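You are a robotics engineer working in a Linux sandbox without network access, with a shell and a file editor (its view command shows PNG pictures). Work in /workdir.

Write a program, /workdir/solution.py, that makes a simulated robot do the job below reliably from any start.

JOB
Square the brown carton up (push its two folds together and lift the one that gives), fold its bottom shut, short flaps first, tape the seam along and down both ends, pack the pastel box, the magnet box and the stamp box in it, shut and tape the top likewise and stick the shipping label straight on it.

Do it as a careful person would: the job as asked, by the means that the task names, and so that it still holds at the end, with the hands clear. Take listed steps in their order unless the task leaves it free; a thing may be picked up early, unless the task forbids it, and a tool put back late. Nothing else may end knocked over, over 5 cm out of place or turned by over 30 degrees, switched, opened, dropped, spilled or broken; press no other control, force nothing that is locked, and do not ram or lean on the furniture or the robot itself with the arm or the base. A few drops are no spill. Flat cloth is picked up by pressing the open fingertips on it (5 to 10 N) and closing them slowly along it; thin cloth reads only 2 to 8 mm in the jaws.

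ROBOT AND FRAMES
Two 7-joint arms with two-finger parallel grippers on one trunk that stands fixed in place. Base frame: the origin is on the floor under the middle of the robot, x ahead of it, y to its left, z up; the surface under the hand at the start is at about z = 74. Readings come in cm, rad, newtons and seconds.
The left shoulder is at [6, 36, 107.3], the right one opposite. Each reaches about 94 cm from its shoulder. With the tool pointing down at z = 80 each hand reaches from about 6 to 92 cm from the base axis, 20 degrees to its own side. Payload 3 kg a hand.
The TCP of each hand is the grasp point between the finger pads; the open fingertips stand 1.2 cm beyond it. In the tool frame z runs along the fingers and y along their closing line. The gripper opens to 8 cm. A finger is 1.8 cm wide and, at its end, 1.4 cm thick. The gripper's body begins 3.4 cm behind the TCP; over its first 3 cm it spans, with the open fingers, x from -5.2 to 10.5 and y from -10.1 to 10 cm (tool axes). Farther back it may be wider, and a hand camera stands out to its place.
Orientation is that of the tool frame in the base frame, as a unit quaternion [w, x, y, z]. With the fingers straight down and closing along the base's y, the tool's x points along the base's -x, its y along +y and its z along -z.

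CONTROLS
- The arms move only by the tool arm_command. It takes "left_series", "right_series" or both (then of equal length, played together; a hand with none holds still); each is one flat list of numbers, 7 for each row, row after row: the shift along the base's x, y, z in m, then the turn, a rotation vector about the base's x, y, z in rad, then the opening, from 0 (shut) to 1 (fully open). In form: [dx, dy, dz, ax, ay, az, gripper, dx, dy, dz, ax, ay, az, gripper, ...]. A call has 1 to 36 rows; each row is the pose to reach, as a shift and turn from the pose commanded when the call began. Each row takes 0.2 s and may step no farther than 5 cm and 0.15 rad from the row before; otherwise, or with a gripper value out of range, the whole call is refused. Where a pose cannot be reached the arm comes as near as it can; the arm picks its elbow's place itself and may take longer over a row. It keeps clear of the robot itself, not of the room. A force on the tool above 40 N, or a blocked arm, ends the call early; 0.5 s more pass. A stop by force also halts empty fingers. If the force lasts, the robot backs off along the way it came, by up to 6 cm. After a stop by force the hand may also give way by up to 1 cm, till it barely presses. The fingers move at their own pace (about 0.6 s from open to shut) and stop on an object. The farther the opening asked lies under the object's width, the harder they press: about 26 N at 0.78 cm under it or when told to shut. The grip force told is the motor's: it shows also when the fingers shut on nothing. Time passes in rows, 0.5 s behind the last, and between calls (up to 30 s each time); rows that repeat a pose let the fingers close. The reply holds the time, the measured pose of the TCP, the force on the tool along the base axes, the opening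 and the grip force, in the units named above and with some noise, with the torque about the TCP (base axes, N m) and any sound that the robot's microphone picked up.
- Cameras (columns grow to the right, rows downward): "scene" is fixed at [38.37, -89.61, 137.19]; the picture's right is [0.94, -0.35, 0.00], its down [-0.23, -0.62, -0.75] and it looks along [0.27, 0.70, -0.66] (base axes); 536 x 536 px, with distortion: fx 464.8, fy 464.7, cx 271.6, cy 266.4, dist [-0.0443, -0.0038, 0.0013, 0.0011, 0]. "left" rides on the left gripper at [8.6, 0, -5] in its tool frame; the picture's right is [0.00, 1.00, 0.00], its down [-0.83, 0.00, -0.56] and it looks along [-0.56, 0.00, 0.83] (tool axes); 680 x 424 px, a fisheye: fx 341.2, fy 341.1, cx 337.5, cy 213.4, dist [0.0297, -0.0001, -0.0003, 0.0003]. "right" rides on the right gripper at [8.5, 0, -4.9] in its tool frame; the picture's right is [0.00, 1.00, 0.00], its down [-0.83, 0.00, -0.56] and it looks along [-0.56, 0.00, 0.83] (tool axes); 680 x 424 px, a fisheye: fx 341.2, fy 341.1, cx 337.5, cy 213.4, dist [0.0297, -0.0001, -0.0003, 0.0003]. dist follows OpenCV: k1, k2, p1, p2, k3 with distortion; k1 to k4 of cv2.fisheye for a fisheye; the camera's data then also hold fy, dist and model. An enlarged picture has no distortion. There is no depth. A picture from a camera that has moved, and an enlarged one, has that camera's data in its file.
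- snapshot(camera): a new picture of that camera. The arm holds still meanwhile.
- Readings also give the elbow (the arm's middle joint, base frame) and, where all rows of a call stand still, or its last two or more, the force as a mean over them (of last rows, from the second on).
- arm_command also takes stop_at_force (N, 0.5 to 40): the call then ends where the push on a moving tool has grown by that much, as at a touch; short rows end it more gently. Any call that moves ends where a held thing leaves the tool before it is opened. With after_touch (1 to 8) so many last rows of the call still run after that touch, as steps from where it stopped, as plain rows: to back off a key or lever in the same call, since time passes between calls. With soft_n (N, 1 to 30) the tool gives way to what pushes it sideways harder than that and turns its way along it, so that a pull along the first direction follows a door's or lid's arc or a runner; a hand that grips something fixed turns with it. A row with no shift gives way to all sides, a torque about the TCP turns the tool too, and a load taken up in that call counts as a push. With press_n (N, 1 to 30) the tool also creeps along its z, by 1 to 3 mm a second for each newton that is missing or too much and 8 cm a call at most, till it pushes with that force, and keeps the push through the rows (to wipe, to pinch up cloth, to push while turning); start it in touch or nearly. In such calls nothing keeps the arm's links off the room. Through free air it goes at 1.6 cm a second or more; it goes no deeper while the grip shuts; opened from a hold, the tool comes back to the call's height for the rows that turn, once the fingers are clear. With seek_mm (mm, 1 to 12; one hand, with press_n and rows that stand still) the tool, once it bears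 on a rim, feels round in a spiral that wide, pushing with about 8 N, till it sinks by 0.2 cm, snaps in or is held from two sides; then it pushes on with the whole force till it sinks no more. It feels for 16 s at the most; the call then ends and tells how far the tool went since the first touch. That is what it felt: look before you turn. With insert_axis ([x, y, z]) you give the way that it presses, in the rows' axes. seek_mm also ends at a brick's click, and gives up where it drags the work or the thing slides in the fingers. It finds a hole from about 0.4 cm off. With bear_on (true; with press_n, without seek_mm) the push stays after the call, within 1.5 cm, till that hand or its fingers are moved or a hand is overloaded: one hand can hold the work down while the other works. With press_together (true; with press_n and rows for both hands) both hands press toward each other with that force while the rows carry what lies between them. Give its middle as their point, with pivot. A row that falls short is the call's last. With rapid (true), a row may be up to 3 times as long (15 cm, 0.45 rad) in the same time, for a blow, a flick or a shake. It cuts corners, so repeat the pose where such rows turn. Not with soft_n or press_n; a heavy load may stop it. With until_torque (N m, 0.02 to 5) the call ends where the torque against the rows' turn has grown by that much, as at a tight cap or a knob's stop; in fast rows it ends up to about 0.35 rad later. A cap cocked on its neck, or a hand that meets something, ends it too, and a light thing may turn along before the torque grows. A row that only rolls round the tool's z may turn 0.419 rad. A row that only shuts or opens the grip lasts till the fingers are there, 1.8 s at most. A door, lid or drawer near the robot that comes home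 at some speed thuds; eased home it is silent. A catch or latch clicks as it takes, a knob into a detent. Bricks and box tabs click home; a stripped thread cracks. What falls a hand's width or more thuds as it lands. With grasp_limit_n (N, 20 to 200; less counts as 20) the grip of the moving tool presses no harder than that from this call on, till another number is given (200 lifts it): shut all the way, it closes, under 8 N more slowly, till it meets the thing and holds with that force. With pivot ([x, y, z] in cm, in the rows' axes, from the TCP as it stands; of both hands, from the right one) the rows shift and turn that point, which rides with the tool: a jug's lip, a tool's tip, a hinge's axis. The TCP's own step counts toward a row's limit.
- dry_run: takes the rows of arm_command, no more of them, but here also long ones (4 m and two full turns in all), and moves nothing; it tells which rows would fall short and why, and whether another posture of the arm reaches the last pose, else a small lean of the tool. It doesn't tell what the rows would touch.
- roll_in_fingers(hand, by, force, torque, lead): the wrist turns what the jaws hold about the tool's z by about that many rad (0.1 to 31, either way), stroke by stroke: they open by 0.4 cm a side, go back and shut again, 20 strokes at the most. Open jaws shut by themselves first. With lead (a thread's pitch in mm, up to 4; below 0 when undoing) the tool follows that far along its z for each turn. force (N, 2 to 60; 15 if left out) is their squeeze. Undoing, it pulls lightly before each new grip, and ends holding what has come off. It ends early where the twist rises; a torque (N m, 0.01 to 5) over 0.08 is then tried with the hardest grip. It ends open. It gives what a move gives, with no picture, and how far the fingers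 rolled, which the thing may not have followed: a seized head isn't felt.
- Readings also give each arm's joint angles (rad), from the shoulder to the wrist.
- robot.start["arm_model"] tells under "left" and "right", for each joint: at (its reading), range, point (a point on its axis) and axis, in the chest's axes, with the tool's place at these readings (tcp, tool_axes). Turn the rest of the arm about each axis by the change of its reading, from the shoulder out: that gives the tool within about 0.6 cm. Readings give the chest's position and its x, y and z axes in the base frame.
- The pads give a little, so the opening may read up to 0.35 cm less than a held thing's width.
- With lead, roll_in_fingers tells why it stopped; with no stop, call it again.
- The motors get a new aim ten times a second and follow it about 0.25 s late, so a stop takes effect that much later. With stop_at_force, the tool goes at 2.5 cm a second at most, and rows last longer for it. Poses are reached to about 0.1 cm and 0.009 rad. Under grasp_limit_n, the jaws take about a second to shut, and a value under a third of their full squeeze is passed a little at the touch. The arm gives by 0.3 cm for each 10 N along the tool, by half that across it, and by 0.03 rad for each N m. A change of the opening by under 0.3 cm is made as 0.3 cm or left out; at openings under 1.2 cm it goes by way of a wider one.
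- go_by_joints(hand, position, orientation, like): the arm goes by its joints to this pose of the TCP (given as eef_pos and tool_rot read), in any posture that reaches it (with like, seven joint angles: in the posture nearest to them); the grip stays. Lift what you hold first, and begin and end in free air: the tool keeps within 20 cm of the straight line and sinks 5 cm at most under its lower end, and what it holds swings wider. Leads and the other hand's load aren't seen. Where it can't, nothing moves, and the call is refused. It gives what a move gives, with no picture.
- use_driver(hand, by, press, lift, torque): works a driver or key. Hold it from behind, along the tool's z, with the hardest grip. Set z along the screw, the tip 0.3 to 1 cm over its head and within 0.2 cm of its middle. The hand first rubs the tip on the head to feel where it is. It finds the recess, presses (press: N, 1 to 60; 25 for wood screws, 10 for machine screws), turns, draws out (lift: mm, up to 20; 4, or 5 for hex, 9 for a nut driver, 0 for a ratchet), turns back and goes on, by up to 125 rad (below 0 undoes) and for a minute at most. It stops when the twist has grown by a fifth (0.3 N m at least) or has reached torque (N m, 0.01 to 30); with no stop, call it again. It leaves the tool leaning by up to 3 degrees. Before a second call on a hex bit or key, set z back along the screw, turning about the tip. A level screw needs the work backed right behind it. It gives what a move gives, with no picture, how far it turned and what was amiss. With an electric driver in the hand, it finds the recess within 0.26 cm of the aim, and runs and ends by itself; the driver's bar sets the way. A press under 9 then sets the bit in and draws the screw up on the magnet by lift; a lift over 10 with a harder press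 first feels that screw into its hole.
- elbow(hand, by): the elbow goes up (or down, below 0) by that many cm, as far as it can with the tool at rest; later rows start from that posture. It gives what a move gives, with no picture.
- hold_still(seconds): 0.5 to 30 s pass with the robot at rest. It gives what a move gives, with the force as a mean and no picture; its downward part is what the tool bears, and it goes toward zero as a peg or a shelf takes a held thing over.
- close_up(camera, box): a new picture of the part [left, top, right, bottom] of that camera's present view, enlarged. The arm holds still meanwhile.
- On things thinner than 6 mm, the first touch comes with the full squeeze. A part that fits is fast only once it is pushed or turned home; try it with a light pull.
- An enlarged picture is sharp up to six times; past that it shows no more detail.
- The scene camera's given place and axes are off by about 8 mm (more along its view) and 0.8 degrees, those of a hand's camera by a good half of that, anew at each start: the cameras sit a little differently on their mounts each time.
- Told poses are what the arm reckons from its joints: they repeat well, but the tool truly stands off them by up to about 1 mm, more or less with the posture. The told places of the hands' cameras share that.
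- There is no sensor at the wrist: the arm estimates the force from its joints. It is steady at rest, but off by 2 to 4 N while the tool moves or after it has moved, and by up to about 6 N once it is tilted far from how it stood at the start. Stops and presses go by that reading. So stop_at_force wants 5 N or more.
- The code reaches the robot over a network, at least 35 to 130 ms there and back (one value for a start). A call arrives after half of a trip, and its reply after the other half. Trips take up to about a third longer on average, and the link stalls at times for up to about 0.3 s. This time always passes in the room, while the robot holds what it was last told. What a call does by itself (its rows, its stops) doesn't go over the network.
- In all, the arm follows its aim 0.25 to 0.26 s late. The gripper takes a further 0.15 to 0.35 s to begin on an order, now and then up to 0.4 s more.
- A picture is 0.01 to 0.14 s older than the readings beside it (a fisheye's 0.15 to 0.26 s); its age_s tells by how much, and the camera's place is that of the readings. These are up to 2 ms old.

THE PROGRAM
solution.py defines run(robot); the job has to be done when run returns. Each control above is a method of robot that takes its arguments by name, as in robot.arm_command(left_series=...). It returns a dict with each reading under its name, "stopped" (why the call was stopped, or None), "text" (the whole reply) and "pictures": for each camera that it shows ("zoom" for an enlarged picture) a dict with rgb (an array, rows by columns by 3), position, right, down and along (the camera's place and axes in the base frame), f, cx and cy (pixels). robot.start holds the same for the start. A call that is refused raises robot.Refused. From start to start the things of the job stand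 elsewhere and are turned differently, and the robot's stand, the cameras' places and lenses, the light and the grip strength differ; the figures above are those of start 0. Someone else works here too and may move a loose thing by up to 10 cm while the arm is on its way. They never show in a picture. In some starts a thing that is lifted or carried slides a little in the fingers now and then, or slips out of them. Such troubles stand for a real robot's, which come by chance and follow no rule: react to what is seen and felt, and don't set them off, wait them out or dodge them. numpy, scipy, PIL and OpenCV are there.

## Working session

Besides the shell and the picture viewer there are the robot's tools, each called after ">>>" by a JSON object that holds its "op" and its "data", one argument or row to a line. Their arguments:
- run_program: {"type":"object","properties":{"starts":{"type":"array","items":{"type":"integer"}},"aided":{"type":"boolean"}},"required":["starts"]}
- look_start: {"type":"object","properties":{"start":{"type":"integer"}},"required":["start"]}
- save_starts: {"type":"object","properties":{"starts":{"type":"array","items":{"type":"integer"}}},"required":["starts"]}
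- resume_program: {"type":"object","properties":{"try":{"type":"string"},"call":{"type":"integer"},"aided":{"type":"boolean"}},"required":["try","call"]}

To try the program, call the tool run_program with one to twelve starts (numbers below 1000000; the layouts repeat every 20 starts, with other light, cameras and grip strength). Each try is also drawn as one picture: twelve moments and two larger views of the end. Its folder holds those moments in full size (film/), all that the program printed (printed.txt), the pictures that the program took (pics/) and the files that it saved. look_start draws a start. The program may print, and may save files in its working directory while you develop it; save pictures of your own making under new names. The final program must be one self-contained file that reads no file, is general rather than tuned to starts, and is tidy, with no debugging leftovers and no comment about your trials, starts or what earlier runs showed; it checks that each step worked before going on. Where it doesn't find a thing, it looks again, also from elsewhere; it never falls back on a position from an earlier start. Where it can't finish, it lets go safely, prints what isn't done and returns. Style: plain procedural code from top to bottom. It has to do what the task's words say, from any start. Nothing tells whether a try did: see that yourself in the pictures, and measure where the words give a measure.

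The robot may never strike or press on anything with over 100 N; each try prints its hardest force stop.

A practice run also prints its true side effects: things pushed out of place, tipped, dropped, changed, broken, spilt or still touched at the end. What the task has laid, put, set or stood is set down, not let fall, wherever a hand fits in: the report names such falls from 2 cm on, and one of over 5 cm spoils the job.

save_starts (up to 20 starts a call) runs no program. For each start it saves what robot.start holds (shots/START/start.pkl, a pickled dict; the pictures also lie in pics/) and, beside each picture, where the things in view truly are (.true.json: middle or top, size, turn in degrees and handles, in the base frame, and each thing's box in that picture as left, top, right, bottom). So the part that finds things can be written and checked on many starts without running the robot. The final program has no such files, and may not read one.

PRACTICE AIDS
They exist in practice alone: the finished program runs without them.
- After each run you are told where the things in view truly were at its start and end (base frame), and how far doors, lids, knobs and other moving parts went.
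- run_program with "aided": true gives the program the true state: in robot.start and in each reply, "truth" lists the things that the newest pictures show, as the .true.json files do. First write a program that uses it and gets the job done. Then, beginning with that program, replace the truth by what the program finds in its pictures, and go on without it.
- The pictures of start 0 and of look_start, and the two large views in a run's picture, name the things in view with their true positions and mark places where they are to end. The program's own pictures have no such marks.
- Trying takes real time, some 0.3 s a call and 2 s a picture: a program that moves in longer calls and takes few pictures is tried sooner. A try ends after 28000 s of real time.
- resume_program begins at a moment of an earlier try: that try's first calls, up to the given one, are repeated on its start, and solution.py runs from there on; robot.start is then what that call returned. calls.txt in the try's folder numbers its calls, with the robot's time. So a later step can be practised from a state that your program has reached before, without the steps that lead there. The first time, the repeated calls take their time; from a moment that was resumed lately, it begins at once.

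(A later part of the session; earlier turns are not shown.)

```bash
cd /workdir; cat src/b_see.py; cat dev/h.py dev/s1.py dev/v3.py
```

```text
# ---------------------------------------------------------------- cameras

BOX_FACES = np.array([[[s * (k == 0) + a * (k == 1) + b * (k == 2), s * (k == 1) + a * (k == 2) + b * (k == 0),
                        s * (k == 2) + a * (k == 0) + b * (k == 1)] for a, b in ((-1, -1), (1, -1), (1, 1), (-1, 1))]
                      for k in range(3) for s in (-1, 1)], float)


def block(low, high):
    """The six faces of a block between two corners."""
    low, high = V(*low), V(*high)
    return (low + high) / 2 + BOX_FACES * (high - low) / 2


def snap(hand):
    """A picture from a hand's camera, with the hand's pose at that moment."""
    wait(0.5)
    picture = dict(note(S['robot'].snapshot(camera=hand))['pictures'][hand])
    picture.update(hand=hand, tool=ori(hand), tcp=pos(hand), opening=width(hand))
    return picture


def camera_of(picture, mount=None):
    """The camera's place and axes, corrected for how it truly sits on its mount."""
    mount = S['mount'][picture['hand']] if mount is None else mount
    axes = np.column_stack([picture['right'], picture['down'], picture['along']])
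    return picture['position'] + picture['tool'] @ mount[:3], axes @ turn_by(np.radians(mount[3:]))


def project(picture, points, camera=None):
    eye, axes = camera or camera_of(picture)
    d = (points - eye) @ axes
    r = np.hypot(d[..., 0], d[..., 1]) + 1e-9
    t = np.minimum(np.arctan2(r, d[..., 2]), 1.6)
    k1, k2, k3, k4 = picture['dist']
    scale = t * (1 + t * t * (k1 + t * t * (k2 + t * t * (k3 + t * t * k4)))) / r
    return V(picture['cx'], picture['cy']) + V(picture['f'], picture['fy']) * d[..., :2] * scale[..., None]


def sample(picture, image, points):
    """The values of an image of the picture's size at a grid of points in the room."""
    uv = project(picture, points).astype(np.float32)
    return cv2.remap(image, uv[..., 0], uv[..., 1], cv2.INTER_LINEAR)


def silhouette(picture, faces, camera=None):
    t = np.linspace(0, 1, 6, endpoint=False)[:, None]
    rings = faces[:, :, None] * (1 - t) + np.roll(faces, -1, 1)[:, :, None] * t
    mask = np.zeros(picture['rgb'].shape[:2], np.uint8)
    for ring in project(picture, rings.reshape(len(faces), -1, 3), camera):
        cv2.fillPoly(mask, [np.round(ring * 16).astype(np.int32)], 1, shift=4)
    return mask


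def free_view(picture):
    """1 where the hand's own fingers and the lens's rim do not hide the room."""
    if 'free' not in picture:
        w = picture['opening'] / 2
        parts = [block((-1.3, s * (w - 0.3), -1.5), (1.3, s * (w + 2.0), 1.6)) for s in (1, -1)]
        parts += [block((-1.5, s * (w - 0.3), -3.8), (1.5, s * (w + 3.2), -1.0)) for s in (1, -1)]
        parts += [block((-2.3, -10.5, -4.4), (2.3, 10.5, -3.2))]
        hidden = silhouette(picture, to_base((picture['tcp'], picture['tool']), np.vstack(parts)))
        rows, cols = np.indices(hidden.shape)
        hidden[np.hypot(cols - picture['cx'], rows - picture['cy']) > 1.1 * picture['f']] = 1
        picture['free'] = (1 - hidden).astype(np.float32)
    return picture['free']


def colours(picture):
    """Log ratios red/green and green/blue without the camera's colour cast, and the green level."""
    rgb = cv2.GaussianBlur(picture['rgb'].astype(np.float32), (0, 0), 0.9) + 4
    cast = S['cast'][picture['hand']].astype(np.float32)
    return np.log(rgb[..., 0] / rgb[..., 1]) - cast[0], np.log(rgb[..., 1] / rgb[..., 2]) - cast[1], rgb[..., 1]


def evidence(picture, kind):
    """For each pixel, from -1 to 1, how much it looks like a kind of surface."""
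    rg, gb, level = colours(picture)
    brown = rg - 0.55 * gb

    def all_of(*tests):
        return np.clip(np.min(tests, 0), -1, 1)

    def any_of(*tests):
        return np.max(tests, 0)

    def wood():
        return all_of((-0.022 - brown) / 0.025, (gb - 0.22) / 0.08, (0.8 - gb) / 0.1, (rg + 0.03) / 0.03)

    def tape():
        return all_of((gb - 0.75) / 0.15, (rg - 0.25) / 0.06, (0.8 - rg) / 0.1)

    def cardboard():
        return all_of((brown + 0.018) / 0.025, (gb - 0.18) / 0.06, (0.3 - brown) / 0.08)

    def white(share):
        lit = np.percentile(level[::4, ::4], 80)
        return all_of((0.22 - np.abs(gb)) / 0.08, (0.2 - np.abs(rg)) / 0.08, (level / lit - share) / 0.1)

    kinds = {'wood': wood, 'tape': tape, 'cardboard': cardboard,
             'carton': lambda: any_of(cardboard(), tape()),
             'paper': lambda: white(0.72),
             'dark': lambda: all_of((0.1 - gb) / 0.1, (0.1 - rg) / 0.1, (rg + 0.35) / 0.1, (125 - level) / 20),
             'red': lambda: all_of((rg - 0.5) / 0.15, (0.4 - np.abs(gb)) / 0.1),
             'teal': lambda: all_of((-0.25 - rg) / 0.12, (0.3 - np.abs(gb)) / 0.1),
             'yellow': lambda: all_of((gb - 0.75) / 0.15, (0.27 - np.abs(rg)) / 0.05),
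             'purple': lambda: all_of((-0.15 - gb) / 0.12, (rg - 0.12) / 0.08)}
    return (kinds[kind]() * free_view(picture)).astype(np.float32)


def table_grid(step, z=TABLE):
    x, y = np.meshgrid(np.arange(15, 100, step), np.arange(-90, 45, step), indexing='ij')
    return np.stack([x, y, np.full_like(x, z)], -1)


def plan_map(pictures, kind, z, step=0.5):
    """The mean evidence for a kind of surface on a level plane, and that plane's grid."""
    grid = table_grid(step, z)
    seen = sum(sample(p, free_view(p), grid) for p in pictures)
    return sum(sample(p, evidence(p, kind), grid) for p in pictures) / (seen + 0.5), grid


def learn_cast(pictures):
    """Sets each camera's colour cast from the wood of the table."""
    grid = table_grid(1.0)[20:60, 20:100]
    for hand in HANDS:
        S['cast'][hand] = np.zeros(2)
        rg, gb, red, free = np.hstack([[sample(p, im, grid).ravel() for im in
                                        colours(p)[:2] + (p['rgb'][..., 0].astype(np.float32), free_view(p))]
                                       for p in pictures if p['hand'] == hand])
        warm = (free > 0.99) & (red < 250) & (gb > 0.2) & (gb < 0.7) & (rg > 0.05) & (rg < 0.35)
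        need(warm.sum() > 200, 'the table is not in view')
        brown = rg - 0.55 * gb
        wood = warm & (brown < np.percentile(brown[warm], 15) + 0.035)
        S['cast'][hand] = V(np.median(rg[wood]) - 0.18, np.median(gb[wood]) - 0.45)


def grain_matches(pictures, step, reach):
    """Pairs of places at which two pictures show the same patch of the table's grain."""
    grid, half, maps = table_grid(step), int(2.2 / step), []
    for p in pictures:
        grey = np.log(sample(p, p['rgb'][..., 1:].astype(np.float32).mean(2), grid) + 10)
        near = np.linalg.norm(grid - p['position'], axis=-1) < 1.55 * (p['position'][2] - TABLE)
        wood = cv2.blur(sample(p, evidence(p, 'wood'), grid), (7, 7)) > 0.2
        usable = cv2.erode((wood & near).astype(np.uint8), np.ones((2 * half + 9,) * 2, np.uint8))
        maps.append((cv2.GaussianBlur(grey, (0, 0), 0.9) - cv2.GaussianBlur(grey, (0, 0), 5), usable))
    far, pairs = half + int(reach / step), []
    for i, j in zip(*np.triu_indices(len(pictures), 1)):
        for r, c in np.argwhere((maps[i][1] & maps[j][1])[far:-far:half, far:-far:half]) * half + far:
            fit = cv2.matchTemplate(maps[j][0][r - far:r + far + 1, c - far:c + far + 1],
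                                    maps[i][0][r - half:r + half + 1, c - half:c + half + 1], cv2.TM_CCOEFF_NORMED)
            a, b = np.unravel_index(np.argmax(fit), fit.shape)
            if fit[a, b] < 0.55 or not (0 < a < len(fit) - 1 and 0 < b < len(fit) - 1):
                continue
            n = fit[a - 1:a + 2, b - 1:b + 2].astype(float)
            mixed = (n[0, 0] + n[2, 2] - n[0, 2] - n[2, 0]) / 4
            bend = -np.array([[n[0, 1] + n[2, 1] - 2 * n[1, 1], mixed], [mixed, n[1, 0] + n[1, 2] - 2 * n[1, 1]]])
            if np.linalg.eigvalsh(bend)[0] > 0.008:
                peak = V(a, b) + np.linalg.solve(bend, V(n[2, 1] - n[0, 1], n[1, 2] - n[1, 0]) / 2) - (far - half)
                weight = np.linalg.cholesky(bend / (1.05 - n[1, 1])).T / step
                pairs.append((i, j, grid[r, c], grid[r, c] + V(*peak, 0) * step, weight))
    return pairs


def calibrate(pictures):
    """Finds how both cameras sit on their mounts, so that all pictures agree on the table's grain."""
    for reach in (2.5, 0.7):
        pairs = grain_matches(pictures, 0.13, reach)
        need(len(pairs) > 40, 'too little of the table is in view to check the cameras')
        first, second, here, there, weight = (np.array(column) for column in zip(*pairs))
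        eyes, axes = (np.array(column) for column in zip(*[camera_of(p) for p in pictures]))
        rays = [(k, np.einsum('ni,nij->nj', q - eyes[k], axes[k])) for k, q in ((first, here), (second, there))]

        def misfit(mounts):
            cameras = [camera_of(p, mounts.reshape(2, 6)[HANDS.index(p['hand'])]) for p in pictures]
            eye, ax = (np.array(column) for column in zip(*cameras))
            spots = []
            for k, ray in rays:
                d = np.einsum('nij,nj->ni', ax[k], ray)
                spots.append(eye[k, :2] + d[:, :2] * (TABLE - eye[k, 2:]) / d[:, 2:])
            return np.r_[np.einsum('nij,nj->ni', weight, spots[0] - spots[1]).ravel() * 3, mounts]

        mounts = least_squares(misfit, np.r_[S['mount']['left'], S['mount']['right']], loss='soft_l1').x
        mounts = least_squares(misfit, mounts, loss='cauchy').x
        S['mount'] = dict(zip(HANDS, mounts.reshape(2, 6)))


def climb(score, start, steps, rounds):
    """Pattern search for the highest score, with steps that are halved from round to round."""
    best, top = V(*start), score(V(*start))
    for size in 0.5 ** np.arange(rounds):
        moves = np.vstack([np.diag(steps), -np.diag(steps)]) * size
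        for _ in range(12):
            before = top
            for step in moves:
                value = score(best + step)
                if value > top:
                    best, top = best + step, value
            if top == before:
                break
    return best, top


def fit_shape(views, shape, starts, steps, rounds=6):
    """Fits (x, y, yaw, further sizes) of a shape to views, which are (picture, evidence) pairs.

    Returns the fit and how well its silhouette is filled, from -1 to 1.
    """
    cameras = [camera_of(picture) for picture, _ in views]

    def masks(q):
        faces = to_base(site(*q[:3]), shape(*q[3:]))
        return [silhouette(picture, faces, camera) for (picture, _), camera in zip(views, cameras)]

    def score(q):
        return sum(cv2.mean(seen, mask)[0] * cv2.countNonZero(mask) for (_, seen), mask in zip(views, masks(q)))

    starts = sorted(starts, key=lambda q: -score(V(*q)))[:3]
    best = max((climb(score, q, V(*steps), 2) for q in starts), key=lambda found: found[1])[0]
    best, top = climb(score, best, V(*steps) / 2, rounds - 1)
    area = sum(float((free_view(picture) * mask).sum()) for (picture, _), mask in zip(views, masks(best)))
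    return best, top / max(area, 300.0)
import glob,pickle,json,time,sys
for _f in sorted(glob.glob('/workdir/src/[a-y]_*.py')): exec(compile(open(_f).read(),_f,'exec'))
def save(im,f='/workdir/pics/m.png'): cv2.imwrite(f,np.ascontiguousarray(np.clip(im,0,255).astype(np.uint8)[...,::-1] if im.ndim==3 else np.clip(im,0,255).astype(np.uint8)))
def tile(ims,cols):
    ims=list(ims)+[np.zeros_like(ims[0])]*(-len(ims)%cols)
    return np.vstack([np.hstack(ims[i:i+cols]) for i in range(0,len(ims),cols)])
def surveys():
    for f in sorted(glob.glob('/workdir/runs/04[78]*/survey.pkl')):
        n=int(f.split('start')[1].split('/')[0]); S.clear(); S['mount']={h:np.zeros(6) for h in HANDS}; S['cast']={h:np.zeros(2) for h in HANDS}
        pics=pickle.load(open(f,'rb')); T={t['name']:t for p in pics for t in p['truth']}
        yield n,pics,T
import pickle
def run(robot):
    begin(robot)
    move({h:[(V(*pos(h)[:2],116),)] for h in HANDS})
    pics=[]
    for yaw,tilt,x,z in ((0,20,50,118),(50,10,50,110),(-90,10,50,107)):
        ok=move({h:[(V(x,y,z),rot(Z,s*yaw)@rot(Y,tilt)@down(0))] for (h,s),y in zip(SIDES,(6,-42))})
        for h in HANDS:
            p=snap(h); p['truth']=S['read'].get('truth'); pics.append(p)
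        if not ok: print('short',yaw)
    pickle.dump(pics,open('survey.pkl','wb'))
exec(open('/workdir/dev/h.py').read())
ims=[]; CAL={}
for n,pics,T in surveys():
    t=time.time(); learn_cast(pics); calibrate(pics); t=time.time()-t
    pr=grain_matches(pics,0.13,0.7); d=np.array([p[3]-p[2] for p in pr])[:,:2]
    print(n,f'{t:.1f}s',len(pr),'res',np.round(np.median(np.abs(d),0),3),[np.round(S['cast'][h],2).tolist() for h in HANDS],[np.round(S['mount'][h],2).tolist() for h in HANDS])
    CAL[n]=(dict(S['mount']),dict(S['cast']))
    if n in (34,28):
        for p in (pics[0],pics[5]):
            a=np.stack([evidence(p,'cardboard'),evidence(p,'wood'),evidence(p,'paper')],-1)*127+128
            b=np.stack([np.maximum(evidence(p,'red'),evidence(p,'yellow')),np.maximum(evidence(p,'teal'),evidence(p,'yellow')),np.maximum(evidence(p,'purple'),evidence(p,'dark')*0.3)],-1)*127+128
            ims+=[cv2.resize(x.astype(np.float32),None,fx=0.7,fy=0.7,interpolation=cv2.INTER_AREA) for x in (p['rgb']*(0.5+0.5*free_view(p)[...,None]),a,b)]
pickle.dump(CAL,open('cal.pkl','wb'))
save(tile(ims,3))
```

```bash
cd /workdir; cat dev/lib.py; cat dev/steps.py
```

```text
import numpy as np
import cv2
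from scipy.spatial.transform import Rotation as Rot

S = {}
HANDS = ('left', 'right')
X, Y, Z = np.eye(3)
rad = np.radians
def V(*a): return np.array(a, float)
def unit(v): v = np.asarray(v, float); return v / np.linalg.norm(v)
def rot(axis, deg): return Rot.from_rotvec(unit(axis) * rad(deg)).as_matrix()
def quat_R(q): return Rot.from_quat([q[1], q[2], q[3], q[0]]).as_matrix()
def R_quat(R): q = Rot.from_matrix(R).as_quat(); return [q[3], q[0], q[1], q[2]]
def rotvec(R): return Rot.from_matrix(R).as_rotvec()
def frame(z, x):
    z = unit(z); x = unit(np.asarray(x, float) - z * np.dot(x, z))
    return np.column_stack([x, np.cross(z, x), z])
DOWN = frame(-Z, -X)
def down(yaw): return rot(Z, yaw) @ DOWN

def note(r):
    S['r'] = {**S.get('r', {}), **r}
    return r
def pos(h): return V(*S['r'][h + '_eef_pos'])
def ori(h): return quat_R(S['r'][h + '_tool_rot'])
def force(h): return V(*S['r'][h + '_contact_force'])
def width(h): return S['r'][h + '_gripper_width']
def joints(h): return V(*S['r'][h + '_joint angles'])
def init(robot, grips=None):
    S['robot'] = robot
    note(robot.start)
    S['cmd'] = {h: (pos(h), ori(h)) for h in HANDS}
    S['grip'] = {h: (0.0 if S['r'][h + '_grasp_force'] > 5 else min(8.0, width(h))) for h in HANDS}
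    if grips: S['grip'].update(grips)

def P(h): return S['cmd'][h][0].copy()
def O(h): return S['cmd'][h][1].copy()

def expand(ways, step, turn):
    """ways: {hand: [(p, R, grip)...]} of equal length -> rows of poses."""
    out = {h: [] for h in ways}
    last = {h: (P(h), O(h), S['grip'][h]) for h in ways}
    for i in range(len(next(iter(ways.values())))):
        n = 1
        goal = {}
        for h in ways:
            w = tuple(ways[h][i]) + (None,) * 3
            goal[h] = tuple(last[h][k] if w[k] is None else w[k] for k in range(3))
            n = max(n, int(np.ceil(np.linalg.norm(goal[h][0] - last[h][0]) / step - 1e-6)),
                    int(np.ceil(np.linalg.norm(rotvec(goal[h][1] @ last[h][1].T)) / turn - 1e-6)))
        for h in ways:
            p0, R0, g0 = last[h]; p1, R1, g1 = goal[h]
            a = rotvec(R1 @ R0.T)
            for k in range(1, n + 1):
                t = k / n
                out[h].append((p0 + (p1 - p0) * t, Rot.from_rotvec(a * t).as_matrix() @ R0, g1))
            last[h] = goal[h]
    return out

def series(h, rows):
    p0, R0 = S['cmd'][h]
    return [float(v) for p, R, g in rows for v in (*((p - p0) / 100), *rotvec(R @ R0.T), min(1.0, max(0.0, g / 8.0)))]

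def move(left=None, right=None, step=4.0, turn=0.14, **kw):
    ways = {h: w for h, w in (('left', left), ('right', right)) if w}
    rows = expand(ways, step, turn)
    n = len(next(iter(rows.values())))
    for i in range(0, n, 36):
        part = {h: rows[h][i:i + 36] for h in rows}
        r = note(S['robot'].arm_command(**{h + '_series': series(h, part[h]) for h in part}, **kw))
        for h in part:
            S['grip'][h] = part[h][-1][2]
            S['cmd'][h] = part[h][-1][:2]
            off = np.linalg.norm(pos(h) - P(h))
            if r['stopped'] or 'press_n' in kw or 'soft_n' in kw or off > 2.0:
                S['cmd'][h] = (pos(h), ori(h))
        if S.get('verbose'): print(brief())
        if r['stopped']:
            break
    return r

def go(h, *ways, **kw): return move(**{h: list(ways)}, **kw)
def grip(h, g, **kw): return go(h, (None, None, g), **kw)
def brief():
    r = S['r']
    s = f"t={r['clock']:.1f} "
    for h in HANDS:
        s += f"{h[0].upper()} p={np.round(pos(h),1).tolist()} e={np.round(pos(h)-P(h),1).tolist()} F={np.round(force(h),1).tolist()} w={width(h):.2f} "
    extra = [l for l in r['text'].split('\n') if not l.startswith(('clock', 'left_', 'right_', 'chest'))]
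    return s + (f" STOP {r['stopped']}" if r['stopped'] else '') + ' ' + ' | '.join(extra)[:400]
def snap(cam):
    r = note(S['robot'].snapshot(camera=cam)); return r['pictures'][cam]
def zoom(cam, box):
    r = note(S['robot'].close_up(camera=cam, box=[int(b) for b in box])); return r['pictures']['zoom']
CAM_P = V(8.6, 0, -5); CAM_R = np.column_stack([V(0, 1, 0), unit(V(-0.8277, 0, -0.5611)), unit(V(-0.5611, 0, 0.8277))])
def look_pose(eye, target, up):
    """Tool pose that puts the hand camera at eye, looking at target, picture's up along up."""
    a = unit(V(*target) - V(*eye)); d = -unit(V(*up) - a * np.dot(up, a))
    R = np.column_stack([np.cross(d, a), d, a]) @ CAM_R.T
    return V(*eye) - R @ CAM_P, R
def truth(r=None):
    return {t['name'].replace('brown carton ', ''): t for t in (r or S['r']).get('truth', [])}
def tr(tag=''):
    T = truth(); s = tag + ' '
    if 'brown carton' in T:
        c = T['brown carton']; s += f"C{c['centre']} yaw{c['yaw']} tilt{c['tilt']} "
    for k in sorted(T, key=lambda k: k.split()[1:] + k.split()[:1]):
        if 'now' in T[k]: s += ''.join(w[0] for w in k.split()) + f"={T[k]['now']:.0f} "
    print(s)
def st(h): return f"{h[0].upper()}{np.round(pos(h),2).tolist()} F{np.round(force(h),1).tolist()} " + ('STOP ' if S['r']['stopped'] else '')

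def project(pic, pts):
    d = np.asarray(pts, float) - pic['position']
    x, y, z = d @ pic['right'], d @ pic['down'], d @ pic['along']
    k = pic.get('dist')
    if pic.get('model') == 'fisheye':
        r = np.hypot(x, y) + 1e-9
        t = np.arctan2(r, z); t2 = t * t
        s = t * (1 + t2 * (k[0] + t2 * (k[1] + t2 * (k[2] + t2 * k[3])))) / r
        a, b = x * s, y * s
        bad = t > 1.25
    else:
        bad = z < 1
        z = np.maximum(z, 1)
        a, b = x / z, y / z
        if k is not None:
            r2 = a * a + b * b
            bad = bad | (r2 > 2)
            s = 1 + r2 * (k[0] + r2 * (k[1] + r2 * k[4]))
            a, b = a * s + 2 * k[2] * a * b + k[3] * (r2 + 2 * a * a), b * s + k[2] * (r2 + 2 * b * b) + 2 * k[3] * a * b
    uv = np.stack([pic['cx'] + pic['f'] * a, pic['cy'] + pic.get('fy', pic['f']) * b], -1)
    return np.where(np.asarray(bad)[..., None], -1e4, uv)
def sample(pic, pts):
    uv = project(pic, pts).astype(np.float32)
    return cv2.remap(pic['rgb'], uv[..., 0], uv[..., 1], cv2.INTER_LINEAR)
def plan_view(pic, z, x0, x1, y0, y1, res):
    """rows run from x1 down to x0, columns from y1 to y0"""
    xs = np.arange(x1, x0, -res); ys = np.arange(y1, y0, -res)
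    g = np.stack(np.broadcast_arrays(xs[:, None], ys[None, :], float(z)), -1)
    return sample(pic, g)
def goj(h, p, R, like=None):
    kw = {} if like is None else {'like': [float(v) for v in like]}
    r = note(S['robot'].go_by_joints(hand=h, position=[float(v) for v in p], orientation=[float(v) for v in R_quat(R)], **kw))
    S['cmd'][h] = (pos(h), ori(h)) if r['stopped'] else (V(*p), R)
    return r
def trf(*names):
    T = truth()
    print(' '.join(f"{''.join(w[0] for w in k.split())}:{T[k]['centre']}{T[k].get('now','')}" for k in sorted(T) if any(n in k for n in names)))
def jt(h): return np.round(joints(h),2).tolist()
def msg(): return ' | '.join(l for l in S['r']['text'].split('\n') if not l.startswith(('clock', 'left_', 'right_', 'chest')) and 'joints allow' not in l and 'stops so far' not in l)[:300]
def true_box():
    T = truth()
    us = [V(*t['axis']) if k.split()[0] in ('front', 'back') else np.cross(Z, t['axis']) for k, t in T.items() if k.endswith('flap')]
    u = sum(w * np.sign(w @ us[0]) for w in us)
    u[2] = 0; u = unit(u) * np.sign(u @ S.get('uref', X)); v = np.cross(Z, u)
    pv = {k: V(*t['pivot']) for k, t in T.items() if k.endswith('flap')}
    pv.update({k.replace('brown carton', 'front'): V(*t['centre']) for k, t in T.items() if k in ('brown carton', 'back wall', 'left wall', 'right wall')})
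    L = [p for k, p in pv.items() if k.split()[0] in ('front', 'back')]; E = [p for k, p in pv.items() if k.split()[0] in ('left', 'right')]
    c = u * np.mean([p @ u for p in L]) + v * np.mean([p @ v for p in E])
    return c, u, v
def fl(tag=''):
    T = truth(); s = tag + ' '
    try:
        c, u, v = true_box(); s += f"c{np.round(c,1).tolist()} y{np.degrees(np.arctan2(u[1],u[0])):.0f} th{T['right wall']['now']:.0f} "
    except Exception as e: s += 'nopose '
    for e in ('bottom', 'top'):
        s += e[0] + ':' + ','.join(f"{T[k]['now']:.0f}" if k in T else '?' for k in [f'{w} {e} flap' for w in ('left', 'right', 'front', 'back')]) + ' '
    print(s)

SHOULDER={'left':V(6,36,107.3),'right':V(6,-36,107.3)}
Q_LO=V(-2.86,-1.73,-2.86,0.1,-2.86,-0.58,-3.65); Q_HI=V(2.86,1.73,2.86,3.04,2.86,3.12,2.08)
def postures(h,p,R):
    """All postures that reach the pose, sampled over the last joint: (joints, elbows, wrists)."""
    if h=='right':
        m=V(1,-1,1); q,e,w=postures('left',p*m,R*np.outer(m,m)); return q,e*m,w*m
    q7=np.linspace(Q_LO[6],Q_HI[6],240); c,s=np.cos(q7)[:,None],np.sin(q7)[:,None]
    x6=c*R[:,0]+s*R[:,1]; y6=-s*R[:,0]+c*R[:,1]
    w=p+8.8*x6-20.7*R[:,2]-SHOULDER[h]; d=np.linalg.norm(w,axis=1); n=w/d[:,None]
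    a,b=np.hypot(8.25,31.6),np.hypot(8.25,38.4)
    with np.errstate(invalid='ignore'):
        q4=np.arccos((d*d-a*a-b*b)/(2*a*b))+np.arctan2(8.25,31.6)+np.arctan2(8.25,38.4)
        wx=8.25*np.cos(q4)-31.6*np.sin(q4)-8.25; wz=8.25*np.sin(q4)+31.6*np.cos(q4)+38.4
        nx,nz=(n*x6).sum(1),n@R[:,2]
        spread=np.arccos(wz/d/np.hypot(nx,nz))
    out=[]
    for k in (1,-1):
        t=(np.arctan2(nx,nz)+k*spread)[:,None]
        z4=np.sin(t)*x6+np.cos(t)*R[:,2]; x4=(w-wz[:,None]*z4)/wx[:,None]; y4=np.cross(z4,x4)
        q6=(-t[:,0]+1)%(2*np.pi)-1; q5=np.arctan2((y6*x4).sum(1),(y6*y4).sum(1))
        c4,s4=np.cos(q4)[:,None],np.sin(q4)[:,None]
        z3=c4*z4-s4*x4; x3=c4*x4+s4*z4
        for m in (1,-1):
            q=np.stack([np.arctan2(-m*z3[:,1],m*z3[:,0]),m*np.arccos(np.clip(z3[:,2],-1,1)),np.arctan2(-m*y4[:,2],-m*x3[:,2]),q4,q5,q6,q7],1)
            out.append(np.hstack([q,SHOULDER[h]+8.25*x3+31.6*z3,SHOULDER[h]+w]))
    out=np.vstack(out); out=out[np.all((out[:,:7]>Q_LO)&(out[:,:7]<Q_HI),1)]
    return out[:,:7],out[:,7:10],out[:,10:]
def posture(h,p,R):
    """The most natural posture for a pose, with its cost (None, 99 if there is none)."""
    q,e,w=postures(h,p,R)
    if not len(q): return None,99.0
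    room=np.minimum(q-Q_LO,Q_HI-q).min(1)
    n=w-SHOULDER[h]; n/=np.linalg.norm(n,axis=1)[:,None]
    o=e-SHOULDER[h]; o-=n*(o*n).sum(1)[:,None]; up=Z-n*n[:,2:]
    swing=np.arccos(np.clip((o*up).sum(1)/np.linalg.norm(o,axis=1)/np.linalg.norm(up,axis=1),-1,1))
    cost=swing**2+0.25*(q[:,4]/1.5)**2+0.1*q[:,2]**2+(np.maximum(0,0.3-room)/0.2)**2+(np.maximum(0,0.85-q[:,3])/0.2)**2
    i=np.argmin(cost); return q[i],cost[i]
TABLE=74.0
def box_frame():
    snap('scene')
    c,u,v=true_box(); c[2]=TABLE
    return c,np.column_stack([u,v,Z])
def put(B,p,R=None,g=None): return (B[0]+B[1]@V(*p), None if R is None else B[1]@R, g)

def short_flaps(B,rim):
    """rim: height of the long flaps' hinges"""
    ways={}
    for h,s in (('left',1),('right',-1)):
        R=rot(Y,s*10)@down(-90)
        out=R[:,1]*np.sign(R[0,1])*s
        def corner(d,z,k): return put(B,V(s*(11.15-d),2.0,rim-0.4+z)+out*k-R[:,2]*1.2,R,8)
        w=[corner(-2.2,12,5.4),corner(-2.2,5.5,5.4),corner(-0.2,5.5,5.4),corner(1.7,5.2,5.4),corner(3.4,4.2,5.4),corner(4.3,2.4,5.4),
           corner(3.0,0.2,4),corner(2.7,-1.6,4),corner(2.0,-2.8,4),corner(1.0,-3.3,4),corner(2.6,-2.2,4),corner(3.0,3,4),corner(1,10,4)]
        ways[h]=w
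    move(left=ways['left'][:1],right=ways['right'][:1]); fl(st('left')+st('right')+msg())
    for a,b in ((1,3),(3,6),(6,8),(8,10),(10,13)):
        move(left=ways['left'][a:b],right=ways['right'][a:b],step=1.5); fl(f'{b} '+st('left')+st('right')+msg())

def long_flaps(B,rim):
    ways={}
    for h,s in (('left',1),('right',-1)):
        R=rot(X,-s*30)@down(-s*90)
        def tip(a,r,gap=0):
            n=V(0,s*np.cos(rad(a)),np.sin(rad(a)))
            q=V(0,s*7.67,rim)+r*V(0,-s*np.sin(rad(a)),np.cos(rad(a)))+n*(0.18+gap+0.92*abs(R[:,0]@n))
            return put(B,q-R[:,2]*1.2,R,8)
        ways[h]=[tip(0,13,4),tip(0,5.7,2.5)]+[tip(a,5.7-a/100) for a in (0,15,30,45,60,75,90)]+[tip(45,5,3),tip(0,13,4)]
    move(left=ways['left'][:1],right=ways['right'][:1]); fl(st('left')+st('right')+msg())
    for a,b in ((1,5),(5,9),(9,11)):
        move(left=ways['left'][a:b],right=ways['right'][a:b],step=1.5); fl(f'{b} '+st('left')+st('right')+msg())

GRIP_AT=V(-4.6,-1.7,0)
def gun_pose(B,s,z,psi):
    R=rot(Y,-psi)@frame(Y,Z)
    return put(B,V(s,0,z)-R@V(GRIP_AT[0]-14.1,-3.3,0),R,0)
def tq(h): return f"T{np.round(S['r'][h+'_wrist_torque'],2).tolist()} "
def tp():
    for k,t in truth().items():
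        if 'tape' in k or 'gun' in k: print('  ',{a:b for a,b in t.items() if a not in('box','foot_top_z')})

def inside_frame(beta):
    snap('scene'); T=truth()
    if 'inside' in T:
        t=T['inside']; y=(t['yaw']-beta+90)%180-90+beta
        return V(t['top'][0],t['top'][1],TABLE),rot(Z,y)
    print('no inside',list(T)); S['uref']=rot(Z,beta)@X
    return box_frame()
SIDES=(('left',1),('right',-1))
def lean_press(B,s,z,tilt,gap):
    R=rot(X,-s*tilt)@down(-s*90)
    return put(B,V(0,s*(7.85+gap+0.92*abs(R[1,0])),z)-R[:,2]*1.2,R,8)
def slide(B,c,beta,z,tilt):
    move(**{h:[lean_press(B,s,max(z+10,23),tilt,3),lean_press(B,s,z,tilt,2)] for h,s in SIDES})
    move(**{h:[lean_press(B,s,z,tilt,-0.3)] for h,s in SIDES},step=0.6)
    b0=np.degrees(np.arctan2(B[1][1,0],B[1][0,0]))
    Bs=[(B[0]+(c-B[0])*f,rot(Z,b0+(beta-b0)*f)) for f in np.linspace(0.1,1,10)]
    move(**{h:[lean_press(b,s,z,tilt,-0.3) for b in Bs] for h,s in SIDES},step=1.5); print('slid',st('left'),st('right'),msg())
    B=Bs[-1]
    move(**{h:[lean_press(B,s,z,tilt,2),lean_press(B,s,z+8,tilt,3)] for h,s in SIDES})
    return B
def pad_press(B,s,at,a,gap,lift=0,el=13):
    """at: contact point (u,z) on the carton as it first stands; a: how far it is turned"""
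    T=rot(Y,a); e=el*np.cos(rad(a))
    R=T@rot(X,-s*(90-e))@down(-s*90)
    mid=11.36*abs(np.sin(rad(a)))+8.94*abs(np.cos(rad(a)))+lift
    return put(B,T@V(at[0],s*(7.85+gap+0.75*abs(np.sin(rad(e)))),at[1]-8.94)+Z*mid-R[:,2]*1.2,R,8)
def turn_over(B):
    def rep(t): print(t,[np.round(B[1].T@force(h),1).tolist() for h in HANDS],msg()[:80],jt('left'),jt('right'))
    for at,a0 in (((-4,15.9),0),((-4,8.9),90)):
        def both(*ws): return {h:[pad_press(B,s,at,*w) for w in ws] for h,s in SIDES}
        move(**both((a0,2.0))); move(**both((a0,-0.6)),step=0.6); rep('sq')
        move(**both((a0,-0.6,1.5),*[(a0+k,-0.6,1.5) for k in range(10,91,10)]),step=2.5); rep('turned')
        move(**both((a0+90,-0.6,0.1)),step=0.5); rep('down'); snap('scene'); trf('wall')
        move(**both((a0+90,2.0)),step=1)
    move(**both((180,4,12,45)))
def splay(B,rim,amax):
    W={}
    for h,s in SIDES:
        def tip(a,r,tilt,gap=0):
            R=rot(X,-s*tilt)@down(-s*90)
            n=V(0,-s*np.cos(rad(a)),np.sin(rad(a)))
            q=V(0,s*7.67,rim)+r*V(0,s*np.sin(rad(a)),np.cos(rad(a)))+n*(0.18+gap+0.92*abs(R[:,0]@n))
            return put(B,q-R[:,2]*1.2,R,8)
        W[h]=[tip(0,13,25,2.5),tip(0,5.9,25,2.0)]+[tip(a,5.7,25-a/8,max(0,25-a)*0.03) for a in np.linspace(0,amax,9)]+[tip(50,6,20,3),tip(0,13,25)]
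    for a,b in ((0,2),(2,7),(7,11),(11,13)):
        move(**{h:W[h][a:b] for h in W},step=1.5 if a else 4); fl(f'{b} '+st('left')+st('right')+msg())
NATURAL={'left':[0.6,0.4,0.1,1.7,0,1.0,-0.8],'right':[0.0,0.2,0,2.0,0,1.0,-0.8]}
def fly(h,p,R):
    goj(h,p,R,posture(h,p,R)[0])
def pack_R(w,phi):
    return frame(-Z*np.cos(rad(phi))+w*np.sin(rad(phi)),w)
def pack(B,name,floor,phi,off,first=False):
    t=ITEMS[name]; c=V(*t['centre']); L,Wd,H=t['size']
    az=np.degrees(np.arctan2(c[1]-36,c[0]-6))
    a=az+180+((t['yaw']-az+195)%180-195)
    w=rot(Z,a)@X; R=pack_R(w,phi); g=c+w*off; g[2]=TABLE+H-0.3
    fly('left',g+Z*22,R); go('left',(g+Z*5,R,min(8,Wd+2.2)),(g,),step=2.5); print(name,st('left'),msg())
    grip('left',0); go('left',(g+Z*3,),step=1); go('left',(g+Z*24,)); print(width('left'),st('left'),jt('left'),msg())
    w=-B[1][:,1]; R=pack_R(w,phi); p=B[0]+w*(off+(0.4 if first else 0.4))+Z*(floor+H-0.3)
    go('left',(V(*p[:2],TABLE+25),R)); print(st('left'),jt('left'),msg()); snap('left')
    go('left',(p+Z*8,),step=2); fl(st('left')+msg())
    go('left',(p-Z*0.3,),step=1,stop_at_force=6); fl(st('left')+str(np.round(pos('left')-p,2))+msg()[:60])
    grip('left',Wd+1.2); snap('left'); go('left',(V(*p[:2],TABLE+25),),step=2.5); snap('left'); print(truth().get(name)); fl()

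ITEMS={'pastel box':dict(centre=[35.9,8.7,75.3],yaw=-77,size=[11,4.8,2.6]),'magnet box':dict(centre=[46,-1.3,75.6],yaw=80,size=[8.2,5,3.2]),'stamp box':dict(centre=[59,-2.4,75.8],yaw=85,size=[6.6,4.6,3.6])}
def flap_tip(B,s,half,rim,a,r,tilt,side,gap=0):
    """finger against a flap that leans a degrees inward; side 1: from outside, -1: from inside"""
    R=rot(X,-s*tilt)@down(-s*90)
    n=side*V(0,s*np.cos(rad(a)),np.sin(rad(a)))
    q=V(0,s*half,rim)+r*V(0,-s*np.sin(rad(a)),np.cos(rad(a)))+n*(0.18+gap+0.92*abs(R[:,0]@n))
    return put(B,q-R[:,2]*1.2,R,8)
def splay2(B,half,rim,amax,tilt,hold=0):
    W={}
    for h,s in SIDES:
        def tip(a,r,t,gap=0): return flap_tip(B,s,half,rim,-a,r,t,-1,gap)
        W[h]=[tip(0,13,tilt,2.5),tip(0,5.9,tilt,2.0)]+[tip(a,5.7,tilt*max(0,1-a/90),max(0,tilt-a)*0.03) for a in np.linspace(0,amax,9)]+[tip(amax/2,6,5,3),tip(0,13,tilt)]
    for a,b in ((0,2),(2,7),(7,11),(11,13)):
        move(**{h:W[h][a:b] for h in W},step=1.5 if a else 4); fl(f'{b} '+st('left')+st('right')+msg())
        if b==11 and hold: S['robot'].hold_still(seconds=hold)
def pack2(B,name,floor,phi,voff,drop,yaw=0):
    t=ITEMS[name]; c=V(*t['centre']); L,Wd,H=t['size']
    az=np.degrees(np.arctan2(c[1]-36,c[0]-6))
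    a=az+180+((t['yaw']+yaw-az+195)%180-195)
    w=rot(Z,a)@X; R=pack_R(w,phi); g=c+w*t.get('off',0); g[2]=TABLE+H+0.15
    fly('left',g+Z*22,R); snap('left'); t2=truth().get(name); print(t2 and t2['centre'])
    if t2: g[:2]+=(V(*t2['centre'])-c)[:2]
    go('left',(g+Z*5,R,min(8,Wd+2.2)),(g,),step=2.5); print(name,st('left'),msg())
    grip('left',0); go('left',(g+Z*3,),step=1); go('left',(g+Z*24,)); print(width('left'),st('left'),msg())
    w=-B[1][:,1]; R=pack_R(w,phi); p=B[0]+w*voff+Z*(floor+H+0.15+drop)
    go('left',(V(*p[:2],TABLE+25),R)); snap('left')
    go('left',(p+Z*4,),step=2); fl(st('left')+msg())
    go('left',(p,),step=1,stop_at_force=8); snap('left'); fl(st('left')+str(np.round(pos('left')-p,2))+msg()[:60]); print(truth().get(name,{}).get('foot_top_z'))
    grip('left',Wd+1.2); go('left',(V(*p[:2],TABLE+25),),step=2.5); snap('left'); t=truth().get(name); print(t and (t['centre'],t['yaw'],t['tilt'])); fl()
    c,u,v=true_box(); return V(c[0],c[1],TABLE),B[1]
def short2(B,rim,a0,hold):
    W={}; o=max(0,7.5*np.sin(rad(-a0)))
    for h,s in SIDES:
        R=rot(Y,s*10)@down(-90)
        out=R[:,1]*np.sign(R[0,1])*s
        def corner(d,z,k): return put(B,V(s*(11.15-d),2.0 if rim>15 else 0,rim-0.4+z)+out*k-R[:,2]*1.2,R,8)
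        W[h]=[corner(-2.2-o,12,5.4),corner(-2.2-o,5.5,5.4),corner(-0.2,5.5,5.4),corner(1.7,5.2,5.4),corner(3.4,4.2,5.4),corner(4.3,2.4,5.4),
           corner(3.0,0.2,4),corner(2.7,-1.6,4),corner(2.0,-2.8,4),corner(1.0,-3.3,4),corner(2.6,-2.2,4),corner(3.0,3,4),corner(1,10,4)]
    for h in HANDS: fly(h,W[h][0][0]+Z*3,W[h][0][1])
    for a,b in ((0,1),(1,6),(6,10),(10,13)):
        move(**{h:W[h][a:b] for h in W},step=1.5 if a else 4); fl(f'{b} '+st('left')+st('right')+msg())
        if b==10: S['robot'].hold_still(seconds=hold)
def long2(B,rim,a0,hold):
    W={}
    for h,s in SIDES:
        def edge(a,gap):
            t=float(np.interp(a,(-70,-10),(0,30))); R=rot(X,-s*t)@down(-s*90)
            q=V(0,s*7.67,rim)+7.5*V(0,-s*np.sin(rad(a)),np.cos(rad(a)))
            return put(B,q+R[:,0]*(1.1+gap)+R[:,2]*0.6,R,8)
        def tip(a,r,gap=0): return flap_tip(B,s,7.67,rim,a,r,30,1,gap)
        e=edge(a0,1.8)
        W[h]=[(e[0]+Z*10,e[1],8),e]+[edge(a,0) for a in np.linspace(a0,-15,5)]+[tip(a,5.7-a/100) for a in (0,15,30,45,60,75,90)]+[tip(45,5,3),tip(0,13,4)]
    for h in HANDS: fly(h,W[h][0][0]+Z*3,W[h][0][1])
    for a,b in ((0,1),(1,4),(4,8),(8,14),(14,16)):
        move(**{h:W[h][a:b] for h in W},step=1.5 if a else 4); fl(f'{b} '+st('left')+st('right')+msg())
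        if b==14: S['robot'].hold_still(seconds=hold)
def press_to(h,f):
    for k in range(4):
        d=f-force(h)[2]
        if d<3: break
        go(h,(P(h)-Z*min(0.4,d*0.025),))
def hold_pose(B,top,s,v,dz,a=45,t=30):
    RH=rot(Z,a)@rot(X,-t)@down(-90)
    return put(B,V(s,v,top+dz+0.92*np.sin(rad(t)))-RH[:,2]*1.2,RH,8)
def handover(B,top,a0):
    rim=top-0.2; W={}
    Bs=(B[0]+B[1][:,0]*4.5,B[1])
    for h,s in SIDES:
        def tip(a,r,gap=0): return flap_tip(Bs,s,7.67,rim,a,r,30,1,gap)
        W[h]=[tip(a0-10,11,3),tip(a0-10,5.5,1)]+[tip(a,5.7-a/100) for a in np.linspace(a0,90,6)]
    move(**{h:W[h][:1] for h in W}); move(**{h:W[h][1:] for h in W},step=1.5); fl(st('left')+st('right'))
    press_to('right',14)
    go('left',flap_tip(Bs,1,7.67,rim,45,5,30,1,3),hold_pose(B,top,-4,3,10)); snap('scene'); fl(st('left')+st('right'))
    go('left',hold_pose(B,top,-5,2.5,4.5),hold_pose(B,top,-5,0.8,2),hold_pose(B,top,-5,0,0.6),step=1.2); fl(st('left')+st('right'))
    go('left',hold_pose(B,top,-5,0,-0.3),step=0.5); press_to('left',22)
    go('right',(P('right')+Z*3,),(P('right')-B[1][:,1]*10+Z*14,)); snap('scene'); fl(st('left')+st('right'))
def tape(B,top):
    dz=top-17.88
    def run_to(*a,step=0.8,turn=0.06):
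        go('right',*[gun_pose(B,s,z+dz,p) for s,z,p in a],step=step,turn=turn)
        F=B[1].T@force('right')
        print(' ',a[-1],f"F{F[0]:.0f},{F[2]:.0f}",msg()[:30],end=';')
        return 'snap' in msg()
    run_to((16,26,5),(14.5,13,5),step=2.5,turn=0.1)
    run_to((11.6,13,5)); run_to((11.6,17,5)); run_to((11.5,18.5,5),(10.8,18.9,5),(9,18.9,10)); run_to((4,18.9,15))
    go('left',hold_pose(B,top,-5,0,4),hold_pose(B,top,2,6,5,0,45),hold_pose(B,top,2,6,0.7,0,45),step=2); go('left',hold_pose(B,top,2,6,-0.4,0,45),step=0.5); press_to('left',25); snap('scene'); fl(st('left')+msg())
    run_to((-4,18.9,20)); run_to((-10.5,18.9,30)); run_to((-11.3,19,45),(-12,18.7,58),(-12.4,18.7,62)); run_to((-12.9,17.8,62),(-12.9,14.6,62)); run_to((-12.5,13.4,58)); run_to((-13.3,13.4,58))
    run_to((-13.8,13.4,22)); run_to((-18,14,22),(-18,30,22),step=2,turn=0.12)
    go('left',(P('left')+V(0,8,14),))
```

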